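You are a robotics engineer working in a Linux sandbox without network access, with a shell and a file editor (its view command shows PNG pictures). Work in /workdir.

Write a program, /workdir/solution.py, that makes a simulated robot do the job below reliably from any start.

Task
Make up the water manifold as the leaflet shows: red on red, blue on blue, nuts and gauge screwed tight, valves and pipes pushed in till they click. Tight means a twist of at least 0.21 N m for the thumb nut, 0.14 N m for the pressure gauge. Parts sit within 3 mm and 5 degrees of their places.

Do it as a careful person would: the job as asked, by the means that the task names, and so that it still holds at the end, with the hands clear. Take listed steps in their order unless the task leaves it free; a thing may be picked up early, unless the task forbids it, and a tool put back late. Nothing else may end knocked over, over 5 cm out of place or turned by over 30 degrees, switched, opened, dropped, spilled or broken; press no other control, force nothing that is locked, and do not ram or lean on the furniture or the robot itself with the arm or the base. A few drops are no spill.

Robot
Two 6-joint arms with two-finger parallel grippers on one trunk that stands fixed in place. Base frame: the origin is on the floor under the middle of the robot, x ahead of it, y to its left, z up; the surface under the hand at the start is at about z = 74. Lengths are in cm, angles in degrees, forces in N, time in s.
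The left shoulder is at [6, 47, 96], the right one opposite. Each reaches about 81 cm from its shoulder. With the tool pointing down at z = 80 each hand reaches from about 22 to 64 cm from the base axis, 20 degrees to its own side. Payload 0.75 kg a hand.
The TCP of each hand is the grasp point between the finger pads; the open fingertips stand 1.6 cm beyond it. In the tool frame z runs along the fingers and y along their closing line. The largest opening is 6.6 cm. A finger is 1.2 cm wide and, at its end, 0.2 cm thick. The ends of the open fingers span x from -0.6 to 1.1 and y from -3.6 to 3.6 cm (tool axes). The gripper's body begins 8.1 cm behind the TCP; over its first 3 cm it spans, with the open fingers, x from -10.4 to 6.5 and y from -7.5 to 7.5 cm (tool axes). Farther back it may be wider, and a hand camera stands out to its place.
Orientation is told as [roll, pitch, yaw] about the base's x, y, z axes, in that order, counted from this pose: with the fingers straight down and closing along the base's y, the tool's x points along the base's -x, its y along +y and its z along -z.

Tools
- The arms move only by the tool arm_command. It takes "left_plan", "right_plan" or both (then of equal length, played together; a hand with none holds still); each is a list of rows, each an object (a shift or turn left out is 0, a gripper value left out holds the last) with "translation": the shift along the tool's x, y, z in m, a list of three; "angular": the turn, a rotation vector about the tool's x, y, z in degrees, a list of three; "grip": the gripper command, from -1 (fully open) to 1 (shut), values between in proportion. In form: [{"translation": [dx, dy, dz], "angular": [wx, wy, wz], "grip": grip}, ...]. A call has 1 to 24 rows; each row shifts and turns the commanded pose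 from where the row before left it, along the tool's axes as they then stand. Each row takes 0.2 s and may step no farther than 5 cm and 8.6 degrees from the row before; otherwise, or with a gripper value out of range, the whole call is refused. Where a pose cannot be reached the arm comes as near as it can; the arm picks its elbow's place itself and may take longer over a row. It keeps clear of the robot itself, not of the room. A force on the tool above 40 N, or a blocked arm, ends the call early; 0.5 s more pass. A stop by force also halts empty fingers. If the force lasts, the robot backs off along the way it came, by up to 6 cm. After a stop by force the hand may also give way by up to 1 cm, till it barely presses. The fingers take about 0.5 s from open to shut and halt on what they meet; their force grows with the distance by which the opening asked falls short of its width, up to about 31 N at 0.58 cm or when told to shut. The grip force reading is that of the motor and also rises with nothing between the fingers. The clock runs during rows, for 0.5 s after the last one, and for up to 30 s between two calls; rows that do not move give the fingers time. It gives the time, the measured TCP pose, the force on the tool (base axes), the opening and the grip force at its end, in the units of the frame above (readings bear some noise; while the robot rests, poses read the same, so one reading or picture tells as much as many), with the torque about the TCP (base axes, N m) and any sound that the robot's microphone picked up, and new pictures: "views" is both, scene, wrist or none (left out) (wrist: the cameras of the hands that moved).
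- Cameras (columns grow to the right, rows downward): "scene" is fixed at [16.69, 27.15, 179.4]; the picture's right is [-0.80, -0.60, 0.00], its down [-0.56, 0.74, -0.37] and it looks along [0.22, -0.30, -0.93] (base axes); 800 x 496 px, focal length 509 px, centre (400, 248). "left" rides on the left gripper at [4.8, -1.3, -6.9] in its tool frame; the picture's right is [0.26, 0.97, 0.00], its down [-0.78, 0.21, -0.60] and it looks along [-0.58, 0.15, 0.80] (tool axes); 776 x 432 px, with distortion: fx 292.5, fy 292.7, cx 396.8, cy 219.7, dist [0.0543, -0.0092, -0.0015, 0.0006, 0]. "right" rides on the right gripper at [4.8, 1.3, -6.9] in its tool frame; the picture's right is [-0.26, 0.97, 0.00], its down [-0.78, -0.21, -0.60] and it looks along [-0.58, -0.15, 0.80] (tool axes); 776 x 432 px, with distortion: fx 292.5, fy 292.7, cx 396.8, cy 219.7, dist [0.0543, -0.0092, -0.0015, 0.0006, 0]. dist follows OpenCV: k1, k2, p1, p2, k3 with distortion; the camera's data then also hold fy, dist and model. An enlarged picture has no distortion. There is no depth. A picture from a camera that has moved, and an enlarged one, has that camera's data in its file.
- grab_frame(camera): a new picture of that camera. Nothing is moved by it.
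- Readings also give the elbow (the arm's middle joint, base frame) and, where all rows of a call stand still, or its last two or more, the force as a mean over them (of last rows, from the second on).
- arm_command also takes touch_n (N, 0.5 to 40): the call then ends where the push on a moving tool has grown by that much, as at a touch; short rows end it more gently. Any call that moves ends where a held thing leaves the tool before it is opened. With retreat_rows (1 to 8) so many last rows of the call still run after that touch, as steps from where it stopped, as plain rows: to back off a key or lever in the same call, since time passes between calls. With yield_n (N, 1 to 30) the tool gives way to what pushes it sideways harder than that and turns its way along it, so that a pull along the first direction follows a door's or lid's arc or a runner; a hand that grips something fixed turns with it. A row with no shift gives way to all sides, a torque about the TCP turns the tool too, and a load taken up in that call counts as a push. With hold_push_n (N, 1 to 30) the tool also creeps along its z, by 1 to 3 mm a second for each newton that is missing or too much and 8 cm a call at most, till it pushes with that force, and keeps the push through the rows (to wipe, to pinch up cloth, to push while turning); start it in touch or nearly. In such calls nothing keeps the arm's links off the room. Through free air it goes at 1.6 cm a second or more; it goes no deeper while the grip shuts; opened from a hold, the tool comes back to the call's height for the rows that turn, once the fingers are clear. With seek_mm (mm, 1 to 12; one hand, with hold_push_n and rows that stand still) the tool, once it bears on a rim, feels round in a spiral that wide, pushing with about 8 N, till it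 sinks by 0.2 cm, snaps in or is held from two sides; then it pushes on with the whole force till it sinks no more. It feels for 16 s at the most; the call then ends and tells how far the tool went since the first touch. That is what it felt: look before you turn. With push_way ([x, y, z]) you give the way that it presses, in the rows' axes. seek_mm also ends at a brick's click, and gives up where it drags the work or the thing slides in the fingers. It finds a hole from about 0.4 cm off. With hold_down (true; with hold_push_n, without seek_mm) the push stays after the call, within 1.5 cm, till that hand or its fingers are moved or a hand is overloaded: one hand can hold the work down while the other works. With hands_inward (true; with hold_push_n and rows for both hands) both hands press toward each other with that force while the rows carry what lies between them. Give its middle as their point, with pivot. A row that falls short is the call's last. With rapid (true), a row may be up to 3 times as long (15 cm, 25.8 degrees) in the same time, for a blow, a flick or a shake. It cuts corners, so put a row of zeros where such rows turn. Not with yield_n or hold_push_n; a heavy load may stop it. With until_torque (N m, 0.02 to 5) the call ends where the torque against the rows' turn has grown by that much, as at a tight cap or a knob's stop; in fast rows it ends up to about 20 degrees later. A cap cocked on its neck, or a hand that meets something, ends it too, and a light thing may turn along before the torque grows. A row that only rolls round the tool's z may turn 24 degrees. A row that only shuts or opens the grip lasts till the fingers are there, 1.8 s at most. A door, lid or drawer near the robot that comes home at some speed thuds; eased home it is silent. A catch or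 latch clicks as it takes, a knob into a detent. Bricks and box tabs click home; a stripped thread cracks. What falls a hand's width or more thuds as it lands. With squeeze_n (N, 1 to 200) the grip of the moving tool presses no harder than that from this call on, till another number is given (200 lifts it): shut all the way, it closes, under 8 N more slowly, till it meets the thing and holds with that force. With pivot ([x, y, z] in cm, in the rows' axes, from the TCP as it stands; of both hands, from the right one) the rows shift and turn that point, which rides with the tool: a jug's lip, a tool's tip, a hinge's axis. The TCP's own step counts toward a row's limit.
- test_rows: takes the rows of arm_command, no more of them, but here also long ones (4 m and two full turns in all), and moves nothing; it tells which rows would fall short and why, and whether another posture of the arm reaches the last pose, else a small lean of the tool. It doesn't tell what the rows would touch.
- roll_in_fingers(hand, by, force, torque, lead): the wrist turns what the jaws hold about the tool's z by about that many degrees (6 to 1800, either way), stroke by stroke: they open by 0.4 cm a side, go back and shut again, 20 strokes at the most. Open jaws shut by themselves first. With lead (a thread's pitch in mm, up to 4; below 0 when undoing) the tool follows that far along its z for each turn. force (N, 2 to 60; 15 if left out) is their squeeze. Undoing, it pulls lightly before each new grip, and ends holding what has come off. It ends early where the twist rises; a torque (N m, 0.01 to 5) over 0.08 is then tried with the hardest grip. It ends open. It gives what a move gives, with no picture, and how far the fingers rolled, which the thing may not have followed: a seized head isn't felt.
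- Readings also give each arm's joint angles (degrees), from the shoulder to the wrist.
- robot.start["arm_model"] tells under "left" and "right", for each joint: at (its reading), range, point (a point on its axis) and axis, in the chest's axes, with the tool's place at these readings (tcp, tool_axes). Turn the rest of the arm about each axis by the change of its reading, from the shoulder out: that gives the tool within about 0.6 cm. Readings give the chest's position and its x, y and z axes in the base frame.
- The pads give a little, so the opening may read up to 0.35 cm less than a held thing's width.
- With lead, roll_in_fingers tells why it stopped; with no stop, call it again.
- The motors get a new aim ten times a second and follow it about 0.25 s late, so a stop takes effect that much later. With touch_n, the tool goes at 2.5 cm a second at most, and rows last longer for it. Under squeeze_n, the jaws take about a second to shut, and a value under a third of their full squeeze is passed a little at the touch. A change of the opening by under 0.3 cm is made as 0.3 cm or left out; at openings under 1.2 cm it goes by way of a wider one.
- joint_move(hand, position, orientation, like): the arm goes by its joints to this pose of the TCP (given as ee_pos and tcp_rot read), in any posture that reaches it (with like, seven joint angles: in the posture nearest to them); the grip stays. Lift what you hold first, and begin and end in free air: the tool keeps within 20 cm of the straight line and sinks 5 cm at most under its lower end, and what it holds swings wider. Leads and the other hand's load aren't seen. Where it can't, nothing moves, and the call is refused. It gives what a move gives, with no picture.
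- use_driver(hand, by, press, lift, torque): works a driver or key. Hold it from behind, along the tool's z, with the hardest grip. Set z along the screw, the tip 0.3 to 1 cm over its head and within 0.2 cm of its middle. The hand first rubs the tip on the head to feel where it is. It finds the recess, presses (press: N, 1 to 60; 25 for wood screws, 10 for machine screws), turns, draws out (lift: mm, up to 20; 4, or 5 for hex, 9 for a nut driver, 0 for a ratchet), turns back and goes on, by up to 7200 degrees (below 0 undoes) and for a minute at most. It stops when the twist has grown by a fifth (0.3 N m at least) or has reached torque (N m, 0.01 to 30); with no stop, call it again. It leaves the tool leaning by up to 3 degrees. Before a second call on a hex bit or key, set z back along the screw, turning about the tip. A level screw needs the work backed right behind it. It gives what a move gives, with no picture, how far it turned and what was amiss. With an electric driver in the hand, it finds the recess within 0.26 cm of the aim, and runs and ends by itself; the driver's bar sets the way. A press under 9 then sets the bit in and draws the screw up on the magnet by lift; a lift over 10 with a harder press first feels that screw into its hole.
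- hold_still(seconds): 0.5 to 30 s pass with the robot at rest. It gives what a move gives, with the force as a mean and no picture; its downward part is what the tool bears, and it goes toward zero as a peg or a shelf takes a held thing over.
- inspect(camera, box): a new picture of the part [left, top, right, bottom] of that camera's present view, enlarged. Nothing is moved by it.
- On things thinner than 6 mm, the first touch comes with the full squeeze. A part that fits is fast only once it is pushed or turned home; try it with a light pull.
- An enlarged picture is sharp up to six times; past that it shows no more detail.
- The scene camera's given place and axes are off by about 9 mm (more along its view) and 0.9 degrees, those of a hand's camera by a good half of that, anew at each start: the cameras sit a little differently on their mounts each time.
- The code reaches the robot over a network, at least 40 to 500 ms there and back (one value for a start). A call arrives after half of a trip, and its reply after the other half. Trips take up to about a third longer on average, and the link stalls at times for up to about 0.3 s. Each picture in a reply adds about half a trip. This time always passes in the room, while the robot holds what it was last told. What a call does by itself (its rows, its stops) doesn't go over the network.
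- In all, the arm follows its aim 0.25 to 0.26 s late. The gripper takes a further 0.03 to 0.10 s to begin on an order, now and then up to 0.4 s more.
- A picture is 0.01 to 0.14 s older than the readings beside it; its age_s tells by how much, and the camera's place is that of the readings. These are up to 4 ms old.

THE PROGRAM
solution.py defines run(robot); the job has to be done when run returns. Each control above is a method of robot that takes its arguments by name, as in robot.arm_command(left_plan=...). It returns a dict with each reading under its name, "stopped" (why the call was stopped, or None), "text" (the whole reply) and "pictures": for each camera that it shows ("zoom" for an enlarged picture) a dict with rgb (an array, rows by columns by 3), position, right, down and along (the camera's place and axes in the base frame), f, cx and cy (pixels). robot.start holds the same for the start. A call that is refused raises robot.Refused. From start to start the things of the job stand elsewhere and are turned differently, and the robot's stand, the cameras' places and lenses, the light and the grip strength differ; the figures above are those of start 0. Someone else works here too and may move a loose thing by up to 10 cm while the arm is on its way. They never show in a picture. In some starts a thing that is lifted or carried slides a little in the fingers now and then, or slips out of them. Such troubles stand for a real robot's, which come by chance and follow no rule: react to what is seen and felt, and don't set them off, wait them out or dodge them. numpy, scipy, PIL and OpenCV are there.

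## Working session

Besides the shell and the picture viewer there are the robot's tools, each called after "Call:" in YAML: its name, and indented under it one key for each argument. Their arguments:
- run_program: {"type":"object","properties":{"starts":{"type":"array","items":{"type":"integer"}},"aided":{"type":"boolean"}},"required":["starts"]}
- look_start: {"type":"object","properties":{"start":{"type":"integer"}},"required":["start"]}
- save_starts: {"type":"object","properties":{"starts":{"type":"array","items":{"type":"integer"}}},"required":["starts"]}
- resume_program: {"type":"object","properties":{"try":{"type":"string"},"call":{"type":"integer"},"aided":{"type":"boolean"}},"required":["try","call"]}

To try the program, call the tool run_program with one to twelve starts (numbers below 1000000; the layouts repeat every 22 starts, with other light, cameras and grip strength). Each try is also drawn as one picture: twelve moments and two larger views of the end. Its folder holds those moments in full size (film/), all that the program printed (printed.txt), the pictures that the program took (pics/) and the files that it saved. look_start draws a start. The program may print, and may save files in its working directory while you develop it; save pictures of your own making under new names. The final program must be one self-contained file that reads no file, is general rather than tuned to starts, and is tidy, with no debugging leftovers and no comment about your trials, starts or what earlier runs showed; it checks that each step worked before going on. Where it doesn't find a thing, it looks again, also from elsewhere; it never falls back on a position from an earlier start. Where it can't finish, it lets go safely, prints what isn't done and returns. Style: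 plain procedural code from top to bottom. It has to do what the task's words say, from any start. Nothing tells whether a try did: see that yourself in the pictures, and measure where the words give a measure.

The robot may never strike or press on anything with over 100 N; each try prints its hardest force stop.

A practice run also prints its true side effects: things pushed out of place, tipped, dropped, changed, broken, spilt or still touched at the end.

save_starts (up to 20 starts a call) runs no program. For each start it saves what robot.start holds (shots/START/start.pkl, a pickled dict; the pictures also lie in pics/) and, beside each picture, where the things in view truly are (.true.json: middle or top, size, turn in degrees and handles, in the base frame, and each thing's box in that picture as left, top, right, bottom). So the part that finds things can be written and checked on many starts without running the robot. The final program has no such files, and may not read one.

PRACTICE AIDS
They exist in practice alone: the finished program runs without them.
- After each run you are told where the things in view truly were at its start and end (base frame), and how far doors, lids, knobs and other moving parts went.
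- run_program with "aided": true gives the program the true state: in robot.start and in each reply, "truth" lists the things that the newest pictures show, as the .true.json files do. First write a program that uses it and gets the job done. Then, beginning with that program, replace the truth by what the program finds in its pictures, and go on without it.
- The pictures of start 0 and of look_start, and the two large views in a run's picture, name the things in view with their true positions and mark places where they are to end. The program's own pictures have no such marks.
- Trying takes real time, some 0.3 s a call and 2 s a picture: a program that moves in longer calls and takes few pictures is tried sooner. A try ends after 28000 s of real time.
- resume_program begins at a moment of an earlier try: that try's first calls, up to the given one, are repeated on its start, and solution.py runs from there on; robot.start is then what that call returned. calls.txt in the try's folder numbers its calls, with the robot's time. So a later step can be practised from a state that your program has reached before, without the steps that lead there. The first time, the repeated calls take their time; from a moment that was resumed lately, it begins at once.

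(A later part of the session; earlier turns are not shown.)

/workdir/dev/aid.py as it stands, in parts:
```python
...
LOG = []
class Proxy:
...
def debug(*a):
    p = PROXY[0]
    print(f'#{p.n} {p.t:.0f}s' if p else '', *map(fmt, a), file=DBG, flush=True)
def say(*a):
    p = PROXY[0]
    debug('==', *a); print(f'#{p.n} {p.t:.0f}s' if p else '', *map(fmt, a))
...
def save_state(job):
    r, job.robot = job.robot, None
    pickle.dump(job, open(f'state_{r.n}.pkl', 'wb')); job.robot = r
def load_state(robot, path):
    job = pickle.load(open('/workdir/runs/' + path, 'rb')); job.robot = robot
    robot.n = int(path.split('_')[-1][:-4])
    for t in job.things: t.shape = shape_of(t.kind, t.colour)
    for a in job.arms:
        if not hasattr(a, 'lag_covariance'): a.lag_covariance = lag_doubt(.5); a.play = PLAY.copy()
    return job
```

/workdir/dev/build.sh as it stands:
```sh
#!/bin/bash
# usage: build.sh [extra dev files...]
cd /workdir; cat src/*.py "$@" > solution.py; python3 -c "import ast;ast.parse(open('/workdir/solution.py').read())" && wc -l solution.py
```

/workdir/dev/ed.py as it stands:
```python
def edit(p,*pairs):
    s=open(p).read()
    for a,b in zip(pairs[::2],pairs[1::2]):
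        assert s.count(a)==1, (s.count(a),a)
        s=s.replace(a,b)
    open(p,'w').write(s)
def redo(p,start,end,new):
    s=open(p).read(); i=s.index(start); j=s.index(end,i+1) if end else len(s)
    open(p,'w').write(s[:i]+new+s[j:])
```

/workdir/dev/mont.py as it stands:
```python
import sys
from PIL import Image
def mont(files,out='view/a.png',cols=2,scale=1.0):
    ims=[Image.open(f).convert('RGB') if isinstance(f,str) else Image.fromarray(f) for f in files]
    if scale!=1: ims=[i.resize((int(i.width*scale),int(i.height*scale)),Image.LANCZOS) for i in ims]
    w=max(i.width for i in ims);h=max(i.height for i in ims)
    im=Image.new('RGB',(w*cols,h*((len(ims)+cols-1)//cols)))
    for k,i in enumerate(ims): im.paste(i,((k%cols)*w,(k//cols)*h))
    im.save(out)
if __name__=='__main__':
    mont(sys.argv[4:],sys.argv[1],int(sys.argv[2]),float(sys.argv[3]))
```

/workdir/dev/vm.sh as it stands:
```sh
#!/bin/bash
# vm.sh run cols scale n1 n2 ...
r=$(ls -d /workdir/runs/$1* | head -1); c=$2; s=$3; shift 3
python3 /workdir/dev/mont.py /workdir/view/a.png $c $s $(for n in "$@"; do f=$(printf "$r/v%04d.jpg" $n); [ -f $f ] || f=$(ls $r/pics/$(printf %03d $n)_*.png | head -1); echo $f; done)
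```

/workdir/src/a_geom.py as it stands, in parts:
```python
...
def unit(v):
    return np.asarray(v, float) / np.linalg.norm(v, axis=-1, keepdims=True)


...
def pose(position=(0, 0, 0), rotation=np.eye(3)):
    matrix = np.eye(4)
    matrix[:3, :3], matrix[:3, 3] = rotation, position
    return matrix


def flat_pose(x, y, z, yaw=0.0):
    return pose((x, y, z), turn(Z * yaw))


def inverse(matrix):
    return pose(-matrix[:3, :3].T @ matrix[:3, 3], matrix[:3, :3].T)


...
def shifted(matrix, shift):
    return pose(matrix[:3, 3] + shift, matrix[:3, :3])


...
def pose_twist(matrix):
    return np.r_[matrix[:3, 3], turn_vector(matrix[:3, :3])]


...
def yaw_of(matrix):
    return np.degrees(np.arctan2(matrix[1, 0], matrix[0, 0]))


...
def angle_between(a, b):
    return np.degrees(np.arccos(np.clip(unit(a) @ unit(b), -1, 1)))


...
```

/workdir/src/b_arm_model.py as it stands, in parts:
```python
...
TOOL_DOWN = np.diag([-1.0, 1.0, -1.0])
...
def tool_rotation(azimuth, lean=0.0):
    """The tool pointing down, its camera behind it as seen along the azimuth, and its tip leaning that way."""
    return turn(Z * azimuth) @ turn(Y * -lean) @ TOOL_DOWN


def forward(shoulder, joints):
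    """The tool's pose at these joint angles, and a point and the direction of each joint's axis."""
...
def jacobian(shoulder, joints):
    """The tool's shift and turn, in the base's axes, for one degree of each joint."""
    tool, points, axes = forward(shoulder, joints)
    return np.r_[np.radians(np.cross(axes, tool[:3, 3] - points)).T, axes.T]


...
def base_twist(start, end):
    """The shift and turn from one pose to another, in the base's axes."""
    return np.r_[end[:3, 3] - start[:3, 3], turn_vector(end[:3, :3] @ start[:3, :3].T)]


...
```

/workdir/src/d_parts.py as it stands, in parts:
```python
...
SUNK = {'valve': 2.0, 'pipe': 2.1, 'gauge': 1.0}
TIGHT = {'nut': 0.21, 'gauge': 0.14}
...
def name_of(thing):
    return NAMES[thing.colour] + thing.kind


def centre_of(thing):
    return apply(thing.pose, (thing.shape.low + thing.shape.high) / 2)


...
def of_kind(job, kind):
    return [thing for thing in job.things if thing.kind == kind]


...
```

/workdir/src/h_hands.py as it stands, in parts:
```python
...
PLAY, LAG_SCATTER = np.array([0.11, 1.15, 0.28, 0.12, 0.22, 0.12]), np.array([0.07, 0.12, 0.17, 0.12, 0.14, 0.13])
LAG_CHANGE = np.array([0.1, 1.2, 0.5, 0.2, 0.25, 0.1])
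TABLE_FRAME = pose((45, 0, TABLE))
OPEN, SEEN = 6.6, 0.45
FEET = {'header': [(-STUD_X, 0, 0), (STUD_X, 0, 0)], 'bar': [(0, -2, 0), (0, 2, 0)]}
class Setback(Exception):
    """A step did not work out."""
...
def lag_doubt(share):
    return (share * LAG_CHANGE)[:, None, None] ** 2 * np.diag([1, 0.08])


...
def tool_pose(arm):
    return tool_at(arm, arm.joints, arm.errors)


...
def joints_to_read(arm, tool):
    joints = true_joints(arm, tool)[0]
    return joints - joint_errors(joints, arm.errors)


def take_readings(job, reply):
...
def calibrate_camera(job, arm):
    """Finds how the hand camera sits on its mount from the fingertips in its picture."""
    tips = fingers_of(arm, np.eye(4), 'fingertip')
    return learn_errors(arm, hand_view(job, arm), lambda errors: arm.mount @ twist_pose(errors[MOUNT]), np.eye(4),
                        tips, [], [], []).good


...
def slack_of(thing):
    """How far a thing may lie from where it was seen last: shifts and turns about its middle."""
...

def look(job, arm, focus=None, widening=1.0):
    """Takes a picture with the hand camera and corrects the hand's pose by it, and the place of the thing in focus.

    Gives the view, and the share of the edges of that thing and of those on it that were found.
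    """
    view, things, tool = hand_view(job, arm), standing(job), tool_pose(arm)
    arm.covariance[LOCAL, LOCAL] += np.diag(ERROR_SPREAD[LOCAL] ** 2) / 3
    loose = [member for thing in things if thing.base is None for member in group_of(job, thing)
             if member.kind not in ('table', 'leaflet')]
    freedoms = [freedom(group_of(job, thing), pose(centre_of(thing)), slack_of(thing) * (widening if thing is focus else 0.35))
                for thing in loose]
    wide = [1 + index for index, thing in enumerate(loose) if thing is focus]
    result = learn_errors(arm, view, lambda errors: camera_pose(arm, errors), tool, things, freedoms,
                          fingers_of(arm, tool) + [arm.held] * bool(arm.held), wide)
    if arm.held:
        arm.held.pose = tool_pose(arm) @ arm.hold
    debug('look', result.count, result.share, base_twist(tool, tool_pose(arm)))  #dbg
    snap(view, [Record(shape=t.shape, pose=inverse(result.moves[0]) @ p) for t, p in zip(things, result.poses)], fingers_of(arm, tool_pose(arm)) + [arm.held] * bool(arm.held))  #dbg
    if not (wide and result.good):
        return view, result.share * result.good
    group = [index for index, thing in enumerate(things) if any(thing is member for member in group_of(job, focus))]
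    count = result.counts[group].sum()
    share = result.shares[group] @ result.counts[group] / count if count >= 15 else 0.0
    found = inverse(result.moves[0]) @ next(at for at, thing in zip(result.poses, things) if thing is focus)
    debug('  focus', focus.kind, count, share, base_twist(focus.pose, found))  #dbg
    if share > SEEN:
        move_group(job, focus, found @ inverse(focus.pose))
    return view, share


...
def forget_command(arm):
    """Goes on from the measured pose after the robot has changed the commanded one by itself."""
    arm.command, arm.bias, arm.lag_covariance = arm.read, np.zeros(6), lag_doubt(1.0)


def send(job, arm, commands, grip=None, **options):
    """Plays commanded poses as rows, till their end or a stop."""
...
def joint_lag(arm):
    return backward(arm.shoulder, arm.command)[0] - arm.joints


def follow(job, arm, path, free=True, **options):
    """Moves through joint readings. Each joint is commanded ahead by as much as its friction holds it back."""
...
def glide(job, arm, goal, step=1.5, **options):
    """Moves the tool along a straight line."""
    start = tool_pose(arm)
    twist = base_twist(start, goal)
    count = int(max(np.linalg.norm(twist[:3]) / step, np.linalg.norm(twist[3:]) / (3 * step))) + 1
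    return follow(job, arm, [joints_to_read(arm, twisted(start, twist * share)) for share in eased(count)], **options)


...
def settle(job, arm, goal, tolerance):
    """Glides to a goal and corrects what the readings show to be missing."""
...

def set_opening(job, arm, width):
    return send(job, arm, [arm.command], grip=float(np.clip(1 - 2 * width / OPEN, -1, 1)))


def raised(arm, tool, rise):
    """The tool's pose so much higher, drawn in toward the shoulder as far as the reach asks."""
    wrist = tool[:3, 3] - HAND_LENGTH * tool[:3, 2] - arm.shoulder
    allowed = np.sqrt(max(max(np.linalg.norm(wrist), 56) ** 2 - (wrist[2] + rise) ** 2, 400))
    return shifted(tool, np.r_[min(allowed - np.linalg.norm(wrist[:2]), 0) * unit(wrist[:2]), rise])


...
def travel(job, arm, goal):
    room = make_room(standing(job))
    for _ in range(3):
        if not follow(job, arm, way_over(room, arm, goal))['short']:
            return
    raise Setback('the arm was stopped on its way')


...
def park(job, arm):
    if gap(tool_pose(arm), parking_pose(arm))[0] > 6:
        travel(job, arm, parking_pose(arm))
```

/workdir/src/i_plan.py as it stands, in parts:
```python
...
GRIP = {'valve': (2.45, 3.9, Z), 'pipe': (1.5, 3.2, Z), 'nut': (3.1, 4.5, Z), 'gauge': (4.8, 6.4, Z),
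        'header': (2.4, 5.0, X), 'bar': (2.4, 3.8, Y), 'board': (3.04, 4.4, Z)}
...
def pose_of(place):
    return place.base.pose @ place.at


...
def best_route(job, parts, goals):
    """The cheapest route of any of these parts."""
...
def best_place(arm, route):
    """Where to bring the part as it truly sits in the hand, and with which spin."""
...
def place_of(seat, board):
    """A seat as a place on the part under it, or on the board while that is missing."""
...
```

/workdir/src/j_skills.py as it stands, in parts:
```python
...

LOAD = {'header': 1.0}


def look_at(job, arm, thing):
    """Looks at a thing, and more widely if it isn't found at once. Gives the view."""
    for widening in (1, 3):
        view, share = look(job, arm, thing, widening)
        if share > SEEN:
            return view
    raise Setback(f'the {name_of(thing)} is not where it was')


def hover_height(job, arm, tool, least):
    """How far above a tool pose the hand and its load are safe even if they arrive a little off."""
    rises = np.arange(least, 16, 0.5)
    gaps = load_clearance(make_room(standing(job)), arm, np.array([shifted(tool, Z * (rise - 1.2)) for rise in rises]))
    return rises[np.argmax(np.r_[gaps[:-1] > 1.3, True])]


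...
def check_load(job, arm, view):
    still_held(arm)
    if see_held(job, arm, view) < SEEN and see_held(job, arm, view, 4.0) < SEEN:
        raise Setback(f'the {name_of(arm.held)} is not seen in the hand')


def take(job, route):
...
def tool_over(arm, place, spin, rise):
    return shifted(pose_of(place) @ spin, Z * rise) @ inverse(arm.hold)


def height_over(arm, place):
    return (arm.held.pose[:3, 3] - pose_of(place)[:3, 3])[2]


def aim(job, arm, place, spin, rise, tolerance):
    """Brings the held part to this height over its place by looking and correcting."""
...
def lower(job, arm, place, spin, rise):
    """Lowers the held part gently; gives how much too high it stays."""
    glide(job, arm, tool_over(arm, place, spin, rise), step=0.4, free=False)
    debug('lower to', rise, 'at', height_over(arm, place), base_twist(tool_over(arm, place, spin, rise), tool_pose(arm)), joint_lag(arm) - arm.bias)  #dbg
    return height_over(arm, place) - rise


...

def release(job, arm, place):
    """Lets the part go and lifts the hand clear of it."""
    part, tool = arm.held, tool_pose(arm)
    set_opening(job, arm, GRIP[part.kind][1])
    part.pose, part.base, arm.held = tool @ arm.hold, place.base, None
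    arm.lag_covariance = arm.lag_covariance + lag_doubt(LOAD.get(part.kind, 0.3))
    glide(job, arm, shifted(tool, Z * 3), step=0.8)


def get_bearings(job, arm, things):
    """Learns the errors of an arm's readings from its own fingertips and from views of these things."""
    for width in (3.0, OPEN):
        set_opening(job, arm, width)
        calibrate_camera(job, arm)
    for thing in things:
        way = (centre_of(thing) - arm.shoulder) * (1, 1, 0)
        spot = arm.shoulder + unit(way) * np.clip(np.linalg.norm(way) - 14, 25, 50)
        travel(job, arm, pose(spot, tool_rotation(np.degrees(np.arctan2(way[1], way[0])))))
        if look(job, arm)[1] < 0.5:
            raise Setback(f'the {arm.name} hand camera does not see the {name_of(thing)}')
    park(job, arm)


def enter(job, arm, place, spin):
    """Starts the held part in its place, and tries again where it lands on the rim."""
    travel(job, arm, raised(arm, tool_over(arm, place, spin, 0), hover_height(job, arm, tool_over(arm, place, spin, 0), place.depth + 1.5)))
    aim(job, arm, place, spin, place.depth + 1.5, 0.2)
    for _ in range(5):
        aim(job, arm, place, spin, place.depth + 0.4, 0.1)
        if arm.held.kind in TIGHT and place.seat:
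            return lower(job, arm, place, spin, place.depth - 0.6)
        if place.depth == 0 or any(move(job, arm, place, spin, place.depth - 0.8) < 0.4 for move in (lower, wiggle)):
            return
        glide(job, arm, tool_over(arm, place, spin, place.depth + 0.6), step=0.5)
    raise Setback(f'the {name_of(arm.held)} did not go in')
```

Call:
resume_program:
  try: "011_start0"
  call: 167
  aided: true

```text
start 0: the program ran to its end; ended at 510 s after 36 calls; force stops 0; side effects: none; picture: runs/013_start0/film.png
truly, at the start (base frame, cm): manifold backboard middle [40.3, -0.4, 78.3], turned -89.0 degrees; hot header middle [46.8, 38.2, 79.4], turned 1.0 degrees; clamp bar middle [54.1, 26.9, 77.0], turned 1.0 degrees; cold header middle [45.3, -44.5, 79.4], turned -3.0 degrees; clamp bar middle [52.8, -33.3, 77.0], turned -3.0 degrees; shutoff valve middle [34.0, 20.9, 78.2], turned -89.0 degrees; branch pipe middle [34.4, 27.9, 79.3], turned -89.0 degrees; shutoff valve middle [40.5, 21.1, 78.2], turned -89.0 degrees; branch pipe middle [40.9, 28.1, 79.3], turned -89.0 degrees; shutoff valve middle [47.0, 21.2, 78.2], turned -89.0 degrees; branch pipe middle [47.4, 28.2, 79.3], turned -89.0 degrees; thumb nut middle [60.4, 29.6, 77.2], turned -89.0 degrees; shutoff valve middle [32.8, -26.9, 78.2], turned -93.0 degrees; branch pipe middle [33.1, -33.9, 79.3], turned -93.0 degrees; shutoff valve middle [39.3, -27.2, 78.2], turned -93.0 degrees; branch pipe middle [39.6, -34.2, 79.3], turned -93.0 degrees
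truly, at the end (base frame, cm): manifold backboard middle [42.6, -0.6, 78.3], turned -75.0 degrees; hot header middle [37.5, -2.8, 79.0], turned -75.0 degrees; clamp bar middle [39.4, 11.8, 80.8], turned -74.0 degrees; cold header middle [48.1, 0.2, 79.0], turned -75.0 degrees; clamp bar middle [45.9, -12.9, 80.8], turned 105.0 degrees; shutoff valve middle [34.0, 20.9, 78.2], turned -89.0 degrees; branch pipe middle [34.4, 27.9, 79.3], turned -89.0 degrees; shutoff valve middle [40.5, 21.1, 78.2], turned -89.0 degrees; branch pipe middle [40.9, 28.1, 79.3], turned -89.0 degrees; shutoff valve middle [47.0, 21.2, 78.2], turned -89.0 degrees; branch pipe middle [47.4, 28.2, 79.3], turned -89.0 degrees; thumb nut middle [39.3, 11.8, 83.0], turned -152.0 degrees; shutoff valve middle [32.8, -26.9, 78.2], turned -93.0 degrees; branch pipe middle [33.1, -33.9, 79.3], turned -93.0 degrees; shutoff valve middle [39.3, -27.2, 78.2], turned -93.0 degrees; branch pipe middle [39.6, -34.2, 79.3], turned -93.0 degrees
#193 378s entered [0.1  0.04 1.28 0.01 0.73 0.04]
#195 385s wiggled [ 0.05  0.02  0.79 -0.01  0.38  0.19]
#196 445s {'stopped': None, 'time_s': 445.0, 'fingers rolled': 113.0, 'strokes': 5} [-0.3, 0.6, 3.2] [0.34, 0.18, 0.04] 6.55 [-46.26  37.45  84.21   3.13  56.75 174.42]
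#196 445s rolled [   0.01    0.41   -2.41    5.11    1.1  -132.07]
time_s: 445.0
left_ee_pos: [40.63, 12.15, 80.47]
left_tcp_rot: [-2.5, 1.8, 137.6]
left_force: [-0.3, 0.6, 3.2]
left_mean force: [-4.87, 5.84, 2.91]
left_ft_torque: [0.34, 0.18, 0.04]
left_gripper_width: 6.55
left_grasp_force: 0.0
left_joint angles: [46.2, 37.5, 0.0, 84.1, -3.1, 56.7, -174.4]
left_elbow: [21.88, 30.4, 116.21]
right_ee_pos: [15.15, -62.55, 101.45]
right_tcp_rot: [0.4, -1.5, -56.5]
right_force: [3.0, -5.2, -0.2]
right_mean force: [3.49, -4.92, -0.02]
right_ft_torque: [-0.31, -0.2, 0.01]
right_gripper_width: 3.82
right_grasp_force: 0.0
right_joint angles: [-60.1, -35.0, 0.0, 130.0, 0.5, 83.7, -3.7]
right_elbow: [-0.2, -36.29, 123.98]
chest position: [0.02, 0.0, 96.01]
chest axes: [[1.0, 0.0, 0.0], [0.0, 1.0, 0.0], [0.0, 0.0, 1.0]]
fingers rolled: 113.0
strokes: 5
#198 466s roll_in_fingers stopped: the grip shut on nothing heard: None
#198 466s {'stopped': 'the grip shut on nothing', 'time_s': 465.8, 'fingers rolled': 0.0, 'strokes': 0} [1.0, -1.3, 2.6] [0.17, 0.04, -0.19] 2.92 [-46.75  37.48  83.74   3.33  57.32 103.61]
#198 466s rolled [  0.25   0.4   -2.24   3.15   1.08 -61.66]
#201 508s roll_in_fingers stopped: the force on the tool changed by as much as was asked; the commanded pose is now the measured one heard: None
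#201 508s {'stopped': 'the force on the tool changed by as much as was asked; the commanded pose is now the measured one', 'time_s': 507.6, 'fingers rolled': 26.0, 'strokes': 1} [-2.5, 3.3, -2.5] [-0.31, -0.19, 0.03] 6.60 [-47.    38.03  82.9    3.92  59.52 105.76]
#201 508s rolled [ -0.22   0.55  -2.4    1.51   2.08 -70.95]
```

```bash
cd /workdir && tail -42 runs/013_start0/debug.txt | grep -v stopped | cut -c1-150; ls runs/013_start0/*.jpg | tr '\n' ' ' | sed 's/runs.013_start0.//g'; dev/vm.sh 013 2 1 191 193 195 197
```

```text
#185 364s look 248 0.81 [-0.    0.   -0.    0.06 -0.    0.05]
#185 364s held 84 0.99 [-0.07  0.03  0.04 -0.07  0.57 -0.52]
#187 369s look 788 0.60 [ 0.05 -0.02 -0.06  0.02 -0.06  0.14]
#187 369s   focus board 680 0.61 [ 0.01  0.1  -0.   -0.   -0.    0.11]
#187 369s held 81 0.95 [ 0.07 -0.   -0.14 -0.04 -0.08  0.11]
#187 369s aim 0.40
#188 371s   settle 0.06 [ 0.02 -0.04  0.1   0.09 -0.01 -0.15]
#189 372s look 756 0.56 [ 0.01 -0.02  0.02 -0.05 -0.    0.02]
#189 372s   focus board 658 0.57 [ 0.04  0.02 -0.    0.    0.    0.05]
#189 372s held 82 0.95 [ 0.01 -0.01 -0.01 -0.02  0.21  0.12]
#189 372s aim 0.49
#190 374s   settle 0.08 [-0.03 -0.07  0.   -0.11  0.11  0.01]
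#191 375s look 738 0.54 [ 0.01  0.   -0.01  0.03  0.02  0.02]
#191 375s   focus board 677 0.56 [-0.02 -0.07 -0.   -0.    0.   -0.06]
#191 375s held 81 0.98 [ 0.   -0.   -0.01 -0.01  0.17  0.05]
#191 375s aim 0.02
#192 377s lower to 0.80 at 1.31 [ 0.07  0.    0.51 -0.1  -0.    0.09] [-0.09  1.73  0.67  0.08 -0.85  0.04]
#193 378s look 714 0.54 [ 0.01 -0.03  0.    0.05  0.02  0.02]
#193 378s   focus board 665 0.55 [ 0.04  0.11  0.   -0.   -0.    0.01]
#193 378s held 84 0.99 [-0.01 -0.    0.01 -0.02  0.78  0.06]
#193 378s == entered [0.1  0.04 1.28 0.01 0.73 0.04]
#194 384s wiggle to 0.60 at 0.76 [-0.02 -0.04  0.16 -0.06  0.03  0.24] [ 0.15 -1.19  0.44 -0.03 -0.38  0.37]
#195 385s look 713 0.51 [ 0.01 -0.02  0.01 -0.03  0.01  0.  ]
#195 385s   focus board 660 0.53 [-0.03  0.03  0.    0.   -0.    0.05]
#195 385s held 79 0.96 [ 0.03  0.   -0.02 -0.03  0.47 -0.01]
#195 385s == wiggled [ 0.05  0.02  0.79 -0.01  0.38  0.19]
#196 445s == rolled [   0.01    0.41   -2.41    5.11    1.1  -132.07]
#197 446s look 776 0.74 [-0.02 -0.   -0.01  0.02 -0.    0.06]
#197 446s   focus board 400 0.69 [-0.19  0.06 -0.    0.   -0.   -0.2 ]
#198 466s == rolled [  0.25   0.4   -2.24   3.15   1.08 -61.66]
#199 467s look 476 0.29 [0. 0. 0. 0. 0. 0.]
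#200 468s look 518 0.62 [-0.1   0.01 -0.08  0.06  0.02 -0.04]
#200 468s   focus board 463 0.63 [ 0.91 -0.11 -0.    0.   -0.    6.49]
#201 508s == rolled [ -0.22   0.55  -2.4    1.51   2.08 -70.95]
#202 509s look 749 0.25 [0. 0. 0. 0. 0. 0.]
#203 510s look 776 0.63 [-0.07  0.    0.01  0.01  0.16 -0.11]
#203 510s   focus board 668 0.62 [ 1.25 -0.06 -0.    0.    0.    7.59]
v0173.jpg v0176.jpg v0179.jpg v0185.jpg v0187.jpg v0189.jpg v0191.jpg v0193.jpg v0195.jpg v0197.jpg v0199.jpg v0200.jpg v0202.jpg v0203.jpg 
```

View /workdir/view/a.png

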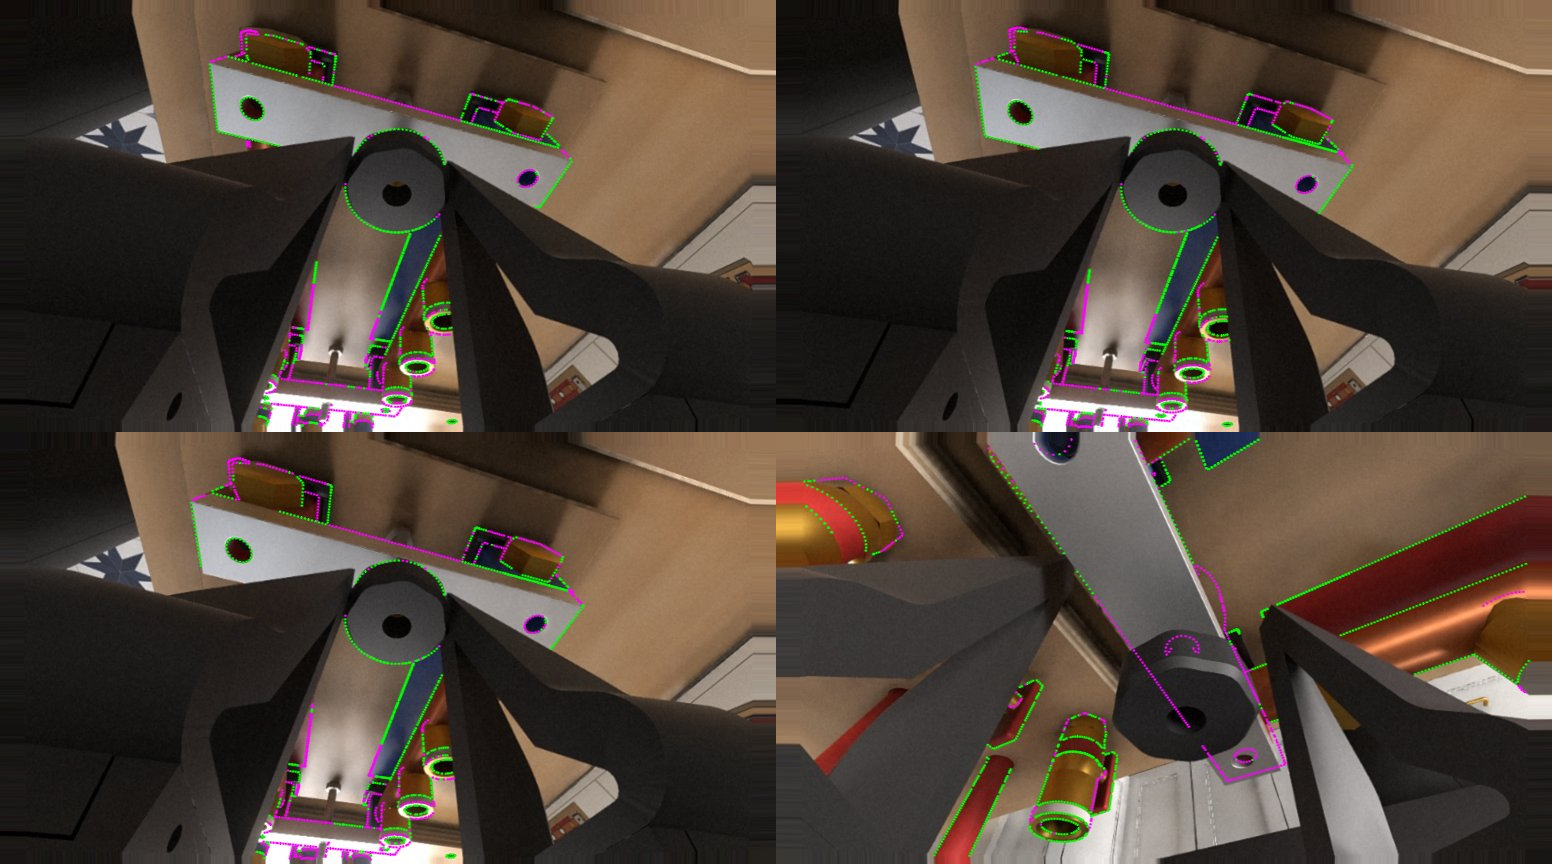

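```bash
cd /workdir && cat >> src/j_skills.py <<'EOF'
def roll(job, arm, angle, step, before=None, after=None, **options):
    """Rolls the tool about its own axis, with an opening to take before and one to take after."""
    count = int(np.ceil(abs(angle) / step))
    rows = [{'angular': [0, 0, float(angle / count)]}] * count
    rows = [{'grip': grip_for(before)}] * (before is not None) + rows + [{'grip': grip_for(after)}] * (after is not None)
    reply = job.robot.arm_command(**{arm.name + '_plan': rows}, **options)
    take_readings(job, reply)
    arm.command = arm.command @ flat_pose(0, 0, 0, angle)
    if reply['stopped']:
        forget_command(arm)
    return reply


EOF
python3 - <<'EOF'
exec(open('/workdir/dev/ed.py').read())
edit('/workdir/src/h_hands.py',"""def set_opening(job, arm, width):
    return send(job, arm, [arm.command], grip=float(np.clip(1 - 2 * width / OPEN, -1, 1)))""","""def grip_for(width):
    return float(np.clip(1 - 2 * width / OPEN, -1, 1))


def set_opening(job, arm, width, **options):
    return send(job, arm, [arm.command], grip=grip_for(width), **options)""")
EOF
cat > dev/e12.py <<'EOF'
RESUME = '013_start0/state_195.pkl'
def brief(r): return {k: v for k, v in r.items() if k not in ('pictures', 'truth', 'text') and not k.startswith(('left_', 'right_', 'chest'))}
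def run(robot):
    robot = Proxy(robot); job = load_state(robot, RESUME); board = of_kind(job, 'board')[0]
    arm = job.arms[0]; part = arm.held; place = place_of(job.seats[4], board)
    def show(label, r):
        say(label, pose_twist(inverse(pose_of(place)) @ tool_pose(arm))[:3], 'j6 %.1f lag' % arm.joints[5], joint_lag(arm)[[1, 5]], r[arm.name + '_force'], r[arm.name + '_ft_torque'][2], arm.width, r[arm.name + '_grasp_force'])
    try:
        send(job, arm, [forward(arm.shoulder, arm.joints + arm.bias + np.array([0, 1.6, 0, 0, 0, 0]))[0]])
        for i in range(14):
            r = roll(job, arm, 145 - arm.joints[5], 23.9, until_torque=0.12, squeeze_n=8); show('turn', r)
            if r['stopped']: break
            r = roll(job, arm, -145 - arm.joints[5], 23.9, 4.2, 0, squeeze_n=8); show('back', r)
            if i % 3 == 0: check_load(job, arm, look_at(job, arm, board)); say('nut', pose_twist(inverse(pose_of(place)) @ part.pose)[:3])
        r = roll(job, arm, -60 - arm.joints[5], 23.9, 4.2, 0, squeeze_n=200); show('back', r)
        check_load(job, arm, look_at(job, arm, board)); say('nut', pose_twist(inverse(pose_of(place)) @ part.pose)[:3]); save_state(job)
        out = []
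        for i in range(30):
            r = roll(job, arm, 2.5, 5); out.append((arm.joints[5], joint_lag(arm)[5], r[arm.name + '_ft_torque'][2], arm.width))
        print(np.array(out).T)
        arm.held = None; set_opening(job, arm, 4.5); look_at(job, arm, board); say(yaw_of(board.pose))
    finally:
        pickle.dump(LOG, open('z.pkl', 'wb'))
EOF
dev/build.sh dev/aid.py dev/e12.py; sed -n '165,200p' runs/013_start0/calls.txt | awk 'NR%6==1'
```

```text
1505 solution.py
165 322.4 s arm_command
171 342.9 s arm_command
177 353.1 s arm_command
183 361.1 s arm_command
189 372.1 s arm_command
195 384.8 s arm_command
```

Call:
resume_program:
  try: "013_start0"
  call: 195
  aided: true

```text
start 0: the program crashed; ended at 386 s after 1 calls; force stops 0; side effects: mf nut0 is still touched; picture: runs/014_start0/film.png
truly, at the start (base frame, cm): manifold backboard middle [40.3, -0.4, 78.3], turned -89.0 degrees; hot header middle [46.8, 38.2, 79.4], turned 1.0 degrees; clamp bar middle [54.1, 26.9, 77.0], turned 1.0 degrees; cold header middle [45.3, -44.5, 79.4], turned -3.0 degrees; clamp bar middle [52.8, -33.3, 77.0], turned -3.0 degrees; shutoff valve middle [34.0, 20.9, 78.2], turned -89.0 degrees; branch pipe middle [34.4, 27.9, 79.3], turned -89.0 degrees; shutoff valve middle [40.5, 21.1, 78.2], turned -89.0 degrees; branch pipe middle [40.9, 28.1, 79.3], turned -89.0 degrees; shutoff valve middle [47.0, 21.2, 78.2], turned -89.0 degrees; branch pipe middle [47.4, 28.2, 79.3], turned -89.0 degrees; thumb nut middle [60.4, 29.6, 77.2], turned -89.0 degrees; shutoff valve middle [32.8, -26.9, 78.2], turned -93.0 degrees; branch pipe middle [33.1, -33.9, 79.3], turned -93.0 degrees; shutoff valve middle [39.3, -27.2, 78.2], turned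 -93.0 degrees; branch pipe middle [39.6, -34.2, 79.3], turned -93.0 degrees
truly, at the end (base frame, cm): manifold backboard middle [40.3, -0.5, 78.3], turned -89.0 degrees; hot header middle [34.8, -1.3, 79.0], turned -89.0 degrees; clamp bar middle [40.2, 12.3, 80.8], turned -89.0 degrees; cold header middle [45.9, -1.1, 79.0], turned -89.0 degrees; clamp bar middle [40.5, -13.2, 80.8], turned 91.0 degrees; shutoff valve middle [34.0, 20.9, 78.2], turned -89.0 degrees; branch pipe middle [34.4, 27.9, 79.3], turned -89.0 degrees; shutoff valve middle [40.5, 21.1, 78.2], turned -89.0 degrees; branch pipe middle [40.9, 28.1, 79.3], turned -89.0 degrees; shutoff valve middle [47.0, 21.2, 78.2], turned -89.0 degrees; branch pipe middle [47.4, 28.2, 79.3], turned -89.0 degrees; thumb nut middle [40.2, 12.3, 83.0], turned -41.0 degrees; shutoff valve middle [32.8, -26.9, 78.2], turned -93.0 degrees; branch pipe middle [33.1, -33.9, 79.3], turned -93.0 degrees; shutoff valve middle [39.3, -27.2, 78.2], turned -93.0 degrees; branch pipe middle [39.6, -34.2, 79.3], turned -93.0 degrees
Traceback (most recent call last):
  File "solution.py", line 1493, in run
    r = roll(job, arm, 145 - arm.joints[5], 23.9, until_torque=0.12, squeeze_n=8); show('turn', r)
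  File "solution.py", line 1405, in roll
    rows = [{'grip': grip_for(before)}] * (before is not None) + rows + [{'grip': grip_for(after)}] * (after is not None)
                     ~~~~~~~~^^^^^^^^
  File "solution.py", line 977, in grip_for
    return float(np.clip(1 - 2 * width / OPEN, -1, 1))
                             ~~^~~~~~~
TypeError: unsupported operand type(s) for *: 'int' and 'NoneType'
```

```bash
cd /workdir && python3 - <<'EOF'
exec(open('/workdir/dev/ed.py').read())
redo('/workdir/src/j_skills.py','def roll(',None,'''def roll(job, arm, angle, step, opening=None, **options):
    """Rolls the tool about its own axis. With an opening, the fingers let go for the roll and shut again after it."""
    count = int(np.ceil(abs(angle) / step))
    rows = [{'angular': [0, 0, float(angle / count)]}] * count
    if opening:
        rows = [{'grip': grip_for(opening)}, *rows, {'grip': 1}]
    reply = job.robot.arm_command(**{arm.name + '_plan': rows}, **options)
    take_readings(job, reply)
    arm.command = arm.command @ flat_pose(0, 0, 0, angle)
    if reply['stopped']:
        forget_command(arm)
    return reply


''')
EOF
sed -i 's/4.2, 0, squeeze/4.2, squeeze/' dev/e12.py; dev/build.sh dev/aid.py dev/e12.py
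```

```text
1506 solution.py
```

Call:
resume_program:
  try: "013_start0"
  call: 195
  aided: true

```text
start 0: the program ran to its end; ended at 497 s after 55 calls; force stops 0; side effects: none; picture: runs/015_start0/film.png
truly, at the start (base frame, cm): manifold backboard middle [40.3, -0.4, 78.3], turned -89.0 degrees; hot header middle [46.8, 38.2, 79.4], turned 1.0 degrees; clamp bar middle [54.1, 26.9, 77.0], turned 1.0 degrees; cold header middle [45.3, -44.5, 79.4], turned -3.0 degrees; clamp bar middle [52.8, -33.3, 77.0], turned -3.0 degrees; shutoff valve middle [34.0, 20.9, 78.2], turned -89.0 degrees; branch pipe middle [34.4, 27.9, 79.3], turned -89.0 degrees; shutoff valve middle [40.5, 21.1, 78.2], turned -89.0 degrees; branch pipe middle [40.9, 28.1, 79.3], turned -89.0 degrees; shutoff valve middle [47.0, 21.2, 78.2], turned -89.0 degrees; branch pipe middle [47.4, 28.2, 79.3], turned -89.0 degrees; thumb nut middle [60.4, 29.6, 77.2], turned -89.0 degrees; shutoff valve middle [32.8, -26.9, 78.2], turned -93.0 degrees; branch pipe middle [33.1, -33.9, 79.3], turned -93.0 degrees; shutoff valve middle [39.3, -27.2, 78.2], turned -93.0 degrees; branch pipe middle [39.6, -34.2, 79.3], turned -93.0 degrees
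truly, at the end (base frame, cm): manifold backboard middle [40.6, -0.5, 78.3], turned -90.0 degrees; hot header middle [35.1, -1.2, 79.0], turned -90.0 degrees; clamp bar middle [40.7, 12.2, 80.8], turned -90.0 degrees; cold header middle [46.1, -1.2, 79.0], turned -90.0 degrees; clamp bar middle [40.6, -13.2, 80.8], turned 90.0 degrees; shutoff valve middle [34.0, 20.9, 78.2], turned -89.0 degrees; branch pipe middle [34.4, 27.9, 79.3], turned -89.0 degrees; shutoff valve middle [40.5, 21.1, 78.2], turned -89.0 degrees; branch pipe middle [40.9, 28.1, 79.3], turned -89.0 degrees; shutoff valve middle [47.0, 21.2, 78.2], turned -89.0 degrees; branch pipe middle [47.4, 28.2, 79.3], turned -89.0 degrees; thumb nut middle [40.7, 12.3, 82.2], turned -86.0 degrees; shutoff valve middle [32.8, -26.9, 78.2], turned -93.0 degrees; branch pipe middle [33.1, -33.9, 79.3], turned -93.0 degrees; shutoff valve middle [39.3, -27.2, 78.2], turned -93.0 degrees; branch pipe middle [39.6, -34.2, 79.3], turned -93.0 degrees
36  0.16] [2.0, -1.3, 4.0] 0.03 3.08 8.50
#202 406s turn [-0.02  0.15  2.  ] j6 144.1 lag [-0.33  1.08] [-3.1, 3.6, -0.3] 0.02 2.92 8.20
#203 411s back [-0.11  0.01  1.98] j6 -144.0 lag [-0.42  0.04] [-4.6, 4.8, 3.7] -0.06 3.13 8.20
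#204 415s turn [-0.03 -0.03  1.95] j6 143.7 lag [-0.42  1.33] [3.4, -4.6, 5.9] 0.07 3.08 7.30
#205 420s back [-0.01  0.02  1.95] j6 -144.0 lag [-0.41  0.31] [2.3, -1.3, 3.2] 0.00 3.10 8.60
#206 421s nut [ 0.01 -0.02  0.46]
#207 425s turn [-0.    0.05  1.92] j6 144.3 lag [-0.45  1.04] [-1.5, -0.4, 1.0] 0.00 3.13 8.60
#208 430s back [-0.01  0.04  1.93] j6 -144.0 lag [-0.43  0.06] [-0.5, -0.4, 1.8] 0.02 2.92 8.60
#209 435s turn [-0.01  0.04  1.92] j6 144.3 lag [-0.45  0.76] [-5.7, 4.5, 0.4] 0.03 2.92 8.30
#210 440s back [-0.02  0.05  1.91] j6 -144.4 lag [-0.41  0.14] [1.2, -1.4, 2.9] 0.02 3.15 7.90
#211 444s turn [-0.01  0.04  1.91] j6 144.1 lag [-0.46  1.04] [-4.7, 4.5, 0.0] 0.01 3.13 8.00
#212 450s back [-0.04  0.06  1.91] j6 -144.1 lag [-0.49  0.16] [2.2, -1.7, 2.9] 0.08 3.06 7.90
#213 451s nut [ 0.02 -0.01  0.16]
#214 455s turn [-0.02  0.06  1.89] j6 144.1 lag [-0.47  1.07] [-2.0, 2.4, 0.9] -0.03 3.01 6.40
#215 460s back [-0.02  0.04  1.89] j6 -144.0 lag [-0.44  0.08] [-0.6, 0.1, 1.8] -0.05 3.06 7.80
#216 462s arm_command stopped: stopped in row 6 (left hand): the torque grew by the amount asked; the commanded pose is now the measured one heard: None
#216 462s turn [-0.18 -0.28  1.82] j6 -25.0 lag [0. 0.] [-3.9, 5.2, -0.4] -0.24 3.06 6.70
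#217 465s back [-0.08 -0.3   1.85] j6 -60.6 lag [0.01 0.64] [-3.0, 1.8, -0.4] -0.04 2.90 30.70
#218 466s nut [-0.03 -0.04  0.03]
[[-59.37 -57.2  -55.3  -52.46 -50.25 -47.96 -45.74 -42.67 -40.75 -38.3  -35.81 -33.14 -31.06 -28.73 -26.22 -23.59 -20.93 -17.47 -14.73 -12.8   -9.86  -7.16  -4.85  -2.83  -0.48   1.39   3.58   6.74
    9.73  11.96]
 [  1.87   2.2    2.8    2.46   2.75   2.96   3.24   2.67   3.25   3.3    3.31   3.14   3.56   3.73   3.72   3.59   3.43   2.47   2.23   2.8    2.36   2.16   2.35   2.83   2.98   3.61   3.92   3.26
    2.77   3.04]
 [  0.2    0.35   0.42   0.37   0.48   0.5    0.51   0.49   0.55   0.61   0.63   0.58   0.65   0.7    0.7    0.66   0.62   0.39   0.34   0.52   0.43   0.34   0.3    0.48   0.5    0.63   0.77   0.61
    0.52   0.6 ]
 [  2.9    2.88   2.85   2.85   2.85   2.85   2.85   2.88   2.88   2.88   2.88   2.88   2.9    2.9    2.92   2.92   2.94   2.92   2.9    2.85   2.83   2.76   2.71   2.69   2.67   2.69   2.69   2.67
    2.62   2.62]]
#250 497s -90.40
```

```bash
cd /workdir && python3 - <<'EOF'
exec(open('dev/ed.py').read())
p='src/h_hands.py'
edit(p,"def look(job, arm, focus=None, widening=1.0):","def look(job, arm, focus=None, slack=None):",
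"slack_of(thing) * (widening if thing is focus else 0.35))","slack if thing is focus else 0.35 * slack_of(thing))",
"LAG_CHANGE = np.array([0.1, 1.2, 0.5, 0.2, 0.25, 0.1])\n","LAG_CHANGE = np.array([0.1, 1.2, 0.5, 0.2, 0.25, 0.1])\nSTIFFNESS = np.array([0.75, 2.3, 4.2, 1.36, 0.65, 0.18])  # N m per degree\n")
p='src/j_skills.py'
redo(p,'def look_at(','def hover_height(','''def look_at(job, arm, thing, slack=None):
    """Looks at a thing, and more widely if it isn't found at once. Gives the view."""
    for widening in (1, 3):
        view, share = look(job, arm, thing, widening * np.array(slack_of(thing) if slack is None else slack))
        if share > SEEN:
            return view
    raise Setback(f'the {name_of(thing)} is not where it was')


''')
redo(p,'def release(',None,'''def get_bearings(job, arm, things):
    """Learns the errors of an arm's readings from its own fingertips and from views of these things."""
    for width in (3.0, OPEN):
        set_opening(job, arm, width)
        calibrate_camera(job, arm)
    for thing in things:
        way = (centre_of(thing) - arm.shoulder) * (1, 1, 0)
        spot = arm.shoulder + unit(way) * np.clip(np.linalg.norm(way) - 14, 25, 50)
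        travel(job, arm, pose(spot, tool_rotation(np.degrees(np.arctan2(way[1], way[0])))))
        if look(job, arm)[1] < SEEN:
            raise Setback(f'the {arm.name} hand camera does not see the {name_of(thing)}')
    park(job, arm)


def enter(job, arm, place, spin):
    """Starts the held part in its place, and tries again where it lands on the rim."""
    goal = tool_over(arm, place, spin, 0)
    travel(job, arm, raised(arm, goal, hover_height(job, arm, goal, place.depth + 1.5)))
    aim(job, arm, place, spin, place.depth + 1.5, 0.2)
    for _ in range(6):
        aim(job, arm, place, spin, place.depth + 0.4, 0.1)
        if place.depth == 0 or any(move(job, arm, place, spin, place.depth - 0.8) < 0.45 for move in (lower, wiggle)):
            return
        glide(job, arm, tool_over(arm, place, spin, place.depth + 0.6), step=0.5)
    raise Setback(f'the {name_of(arm.held)} did not go in')


def let_go(job, arm, place):
    part = arm.held
    set_opening(job, arm, GRIP[part.kind][1])
    part.base, arm.held = place.base, None
    arm.lag_covariance = arm.lag_covariance + lag_doubt(LOAD.get(part.kind, 0.3))


def press(job, arm, goal, force):
    """Commands the joints beyond a tool pose by as much as gives this downward force there."""
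    joints = joints_to_read(arm, goal)
    beyond = -force * np.degrees(jacobian(arm.shoulder, joints)[2]) / 100 / STIFFNESS
    aim_now = arm.joints + joint_lag(arm) - arm.bias
    return follow(job, arm, np.linspace(aim_now, joints + beyond, 4)[1:], free=False)


def push_home(job, arm, place, spin):
    """Pushes the held part into its socket, harder and harder till it clicks."""
    goal = tool_over(arm, place, spin, 0)
    for force in (3, 9, 15, 21, 27, 32):
        reply = press(job, arm, goal, force)
        debug('press', force, 'at', height_over(arm, place), base_twist(goal, tool_pose(arm)), joint_lag(arm) - arm.bias, reply[arm.name + '_force'], arm.width)  #dbg
        if 'click' in str(reply.get('heard')) or reply['short']:
            break
    press(job, arm, tool_pose(arm), 0)
    return 'click' in str(reply.get('heard'))


def roll(job, arm, angle, step, grip=None, **options):
    """Sets the grip, if one is given, and rolls the tool about its own axis."""
    count = int(abs(angle) / step) + 1
    rows = [{'grip': grip}] * (grip is not None) + [{'angular': [0, 0, float(angle / count)]}] * count
    reply = job.robot.arm_command(**{arm.name + '_plan': rows}, **options)
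    take_readings(job, reply)
    arm.command = arm.command @ flat_pose(0, 0, 0, angle)
    if reply['stopped']:
        forget_command(arm)
    return reply


def centre_on(job, arm, part, place, height):
    """Looks how far a part is screwed in and sets the open hand upright on its axis; gives what is left to go."""
    look_at(job, arm, part, (0.04, 0.04, 0.25, 0.3, 0.3, 0))
    left = (part.pose - pose_of(place))[2, 3]
    azimuth = yaw_of(tool_pose(arm) @ pose(rotation=TOOL_DOWN))
    settle(job, arm, pose(part.pose[:3, 3] + Z * (height - 0.3 * left), tool_rotation(azimuth)), 0.12)
    debug('centred, left', left)  #dbg
    return left


def screw_down(job, arm, place):
    """Turns the held part down its thread with a light grip, stroke by stroke, then tight with a firm one."""
    part, height = arm.held, (tool_pose(arm) - arm.held.pose)[2, 3]
    open_grip, wanted = grip_for(GRIP[part.kind][1]), 1.4 * TIGHT[part.kind] + 0.07
    roll(job, arm, -STROKE - arm.joints[5], 23.9, squeeze_n=7)
    roll(job, arm, STROKE - arm.joints[5], 23.9, until_torque=0.12)
    let_go(job, arm, place)
    part.pose = shifted(pose_of(place), Z * (part.pose - pose_of(place))[2, 3])
    for stroke in range(16):
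        roll(job, arm, -STROKE - arm.joints[5], 23.9, open_grip)
        if stroke % 3 == 0 and centre_on(job, arm, part, place, height) < -0.2:
            break
        reply = roll(job, arm, STROKE - arm.joints[5], 23.9, 1, until_torque=0.12)
        debug('stroke', stroke, height_over(Record(held=Record(pose=tool_pose(arm))), place), arm.width, reply[arm.name + '_ft_torque'])  #dbg
        part.pose = shifted(part.pose, Z * -0.08)
        if reply['stopped']:
            break
    roll(job, arm, -STROKE / 2 - arm.joints[5], 23.9, open_grip)
    centre_on(job, arm, part, place, height)
    set_opening(job, arm, 0, squeeze_n=200)
    twist = 0.0
    for _ in range(60):
        roll(job, arm, np.clip((wanted - twist) / STIFFNESS[5] + 0.5, 0.8, 2.5), 3)
        twist = np.mean([job.robot.hold_still(seconds=0.5)[arm.name + '_ft_torque'][2] for _ in range(2)])
        debug('twist', twist, arm.joints[5], joint_lag(arm)[5], arm.width)  #dbg
        if twist > wanted:
            break
    roll(job, arm, -joint_lag(arm)[5], 3)
    set_opening(job, arm, GRIP[part.kind][1])
    return twist > wanted


def put(job, arm, place, spin):
    """Puts the held part in a place, makes it fast there if that is its seat, and looks how it sits."""
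    part = arm.held
    enter(job, arm, place, spin)
    save_state(job)  #dbg
    if place.seat and part.kind in TIGHT:
        done = screw_down(job, arm, place)
    else:
        done = push_home(job, arm, place, spin) if place.seat and part.kind in SUNK else lower(job, arm, place, spin, -0.5) < 0.75
        let_go(job, arm, place)
    glide(job, arm, shifted(tool_pose(arm), Z * 3), step=0.8)
    part.pose = pose_of(place) @ spin
    look_at(job, arm, part, (0.08, 0.08, 0.2, 0.6, 0.6, slack_of(part)[5]))
    say('put', name_of(part), done, pose_twist(inverse(pose_of(place) @ spin) @ part.pose))  #dbg
    part.pose[2, 3] = pose_of(place)[2, 3]
    if place.seat:
        part.seat, place.seat.part = place.seat, part


''')
edit(p,"LOAD = {'header': 1.0}\n","LOAD, STROKE = {'header': 1.0}, 145\n")
EOF
cat > dev/e13.py <<'EOF'
RESUME = '011_start0/state_167.pkl'
def run(robot):
    robot = Proxy(robot); job = load_state(robot, RESUME); board = of_kind(job, 'board')[0]
    try:
        for seat in job.seats[4:6] + job.seats[7:]:
            while seat.part is None:
                route = best_route(job, [p for p in job.things if p.kind == seat.kind and p.colour == seat.colour and not p.seat], [place_of(seat, board)])
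                say('take', name_of(route.part), route.arm.name, route.cost, 'lean', angle_between(route.hold[:3, 2], -Z))
                take(job, route)
                put(job, route.arm, *best_place(route.arm, route))
                save_state(job)
    finally:
        pickle.dump(LOG, open('z.pkl', 'wb'))
EOF
dev/build.sh dev/aid.py dev/e13.py
```

```text
1573 solution.py
```

Call:
resume_program:
  try: "011_start0"
  call: 167
  aided: true

```text
start 0: the program crashed; ended at 502 s after 74 calls; force stops 0; side effects: none; picture: runs/016_start0/film.png
truly, at the start (base frame, cm): manifold backboard middle [40.3, -0.4, 78.3], turned -89.0 degrees; hot header middle [46.8, 38.2, 79.4], turned 1.0 degrees; clamp bar middle [54.1, 26.9, 77.0], turned 1.0 degrees; cold header middle [45.3, -44.5, 79.4], turned -3.0 degrees; clamp bar middle [52.8, -33.3, 77.0], turned -3.0 degrees; shutoff valve middle [34.0, 20.9, 78.2], turned -89.0 degrees; branch pipe middle [34.4, 27.9, 79.3], turned -89.0 degrees; shutoff valve middle [40.5, 21.1, 78.2], turned -89.0 degrees; branch pipe middle [40.9, 28.1, 79.3], turned -89.0 degrees; shutoff valve middle [47.0, 21.2, 78.2], turned -89.0 degrees; branch pipe middle [47.4, 28.2, 79.3], turned -89.0 degrees; thumb nut middle [60.4, 29.6, 77.2], turned -89.0 degrees; shutoff valve middle [32.8, -26.9, 78.2], turned -93.0 degrees; branch pipe middle [33.1, -33.9, 79.3], turned -93.0 degrees; shutoff valve middle [39.3, -27.2, 78.2], turned -93.0 degrees; branch pipe middle [39.6, -34.2, 79.3], turned -93.0 degrees
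truly, at the end (base frame, cm): manifold backboard middle [40.4, -0.5, 78.3], turned -89.0 degrees; hot header middle [34.9, -1.3, 79.0], turned -89.0 degrees; clamp bar middle [40.3, 12.4, 80.8], turned -89.0 degrees; cold header middle [45.9, -1.1, 79.0], turned -89.0 degrees; clamp bar middle [40.6, -13.2, 80.8], turned 91.0 degrees; shutoff valve middle [34.0, 20.9, 78.2], turned -89.0 degrees; branch pipe middle [34.4, 27.9, 79.3], turned -89.0 degrees; shutoff valve middle [40.5, 21.1, 78.2], turned -89.0 degrees; branch pipe middle [40.9, 28.1, 79.3], turned -89.0 degrees; shutoff valve middle [47.0, 21.2, 78.2], turned -89.0 degrees; branch pipe middle [47.4, 28.2, 79.3], turned -89.0 degrees; thumb nut middle [40.2, 12.3, 82.2], turned -31.0 degrees; shutoff valve middle [32.8, -26.9, 78.2], turned -93.0 degrees; branch pipe middle [33.1, -33.9, 79.3], turned -93.0 degrees; shutoff valve middle [39.3, -27.2, 78.2], turned -93.0 degrees; branch pipe middle [39.6, -34.2, 79.3], turned -93.0 degrees
#167 0s take nut left 5.93 lean 0.00
#218 462s arm_command stopped: stopped in row 11 (left hand): the torque grew by the amount asked; the commanded pose is now the measured one heard: None
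#234 482s put nut True [-0.01  0.08  0.07  0.01 -0.06 -0.1 ]
#234 482s take nut right 1.49 lean 0.00
Traceback (most recent call last):
  File "solution.py", line 1569, in run
    take(job, route)
    ~~~~^^^^^^^^^^^^
  File "solution.py", line 1320, in take
    grip(job, arm, part, route.hold)
    ~~~~^^^^^^^^^^^^^^^^^^^^^^^^^^^^
  File "solution.py", line 1283, in grip
    look_at(job, arm, part)
    ~~~~~~~^^^^^^^^^^^^^^^^
  File "solution.py", line 1264, in look_at
    raise Setback(f'the {name_of(thing)} is not where it was')
<run_path>.Setback: the nut is not where it was
```

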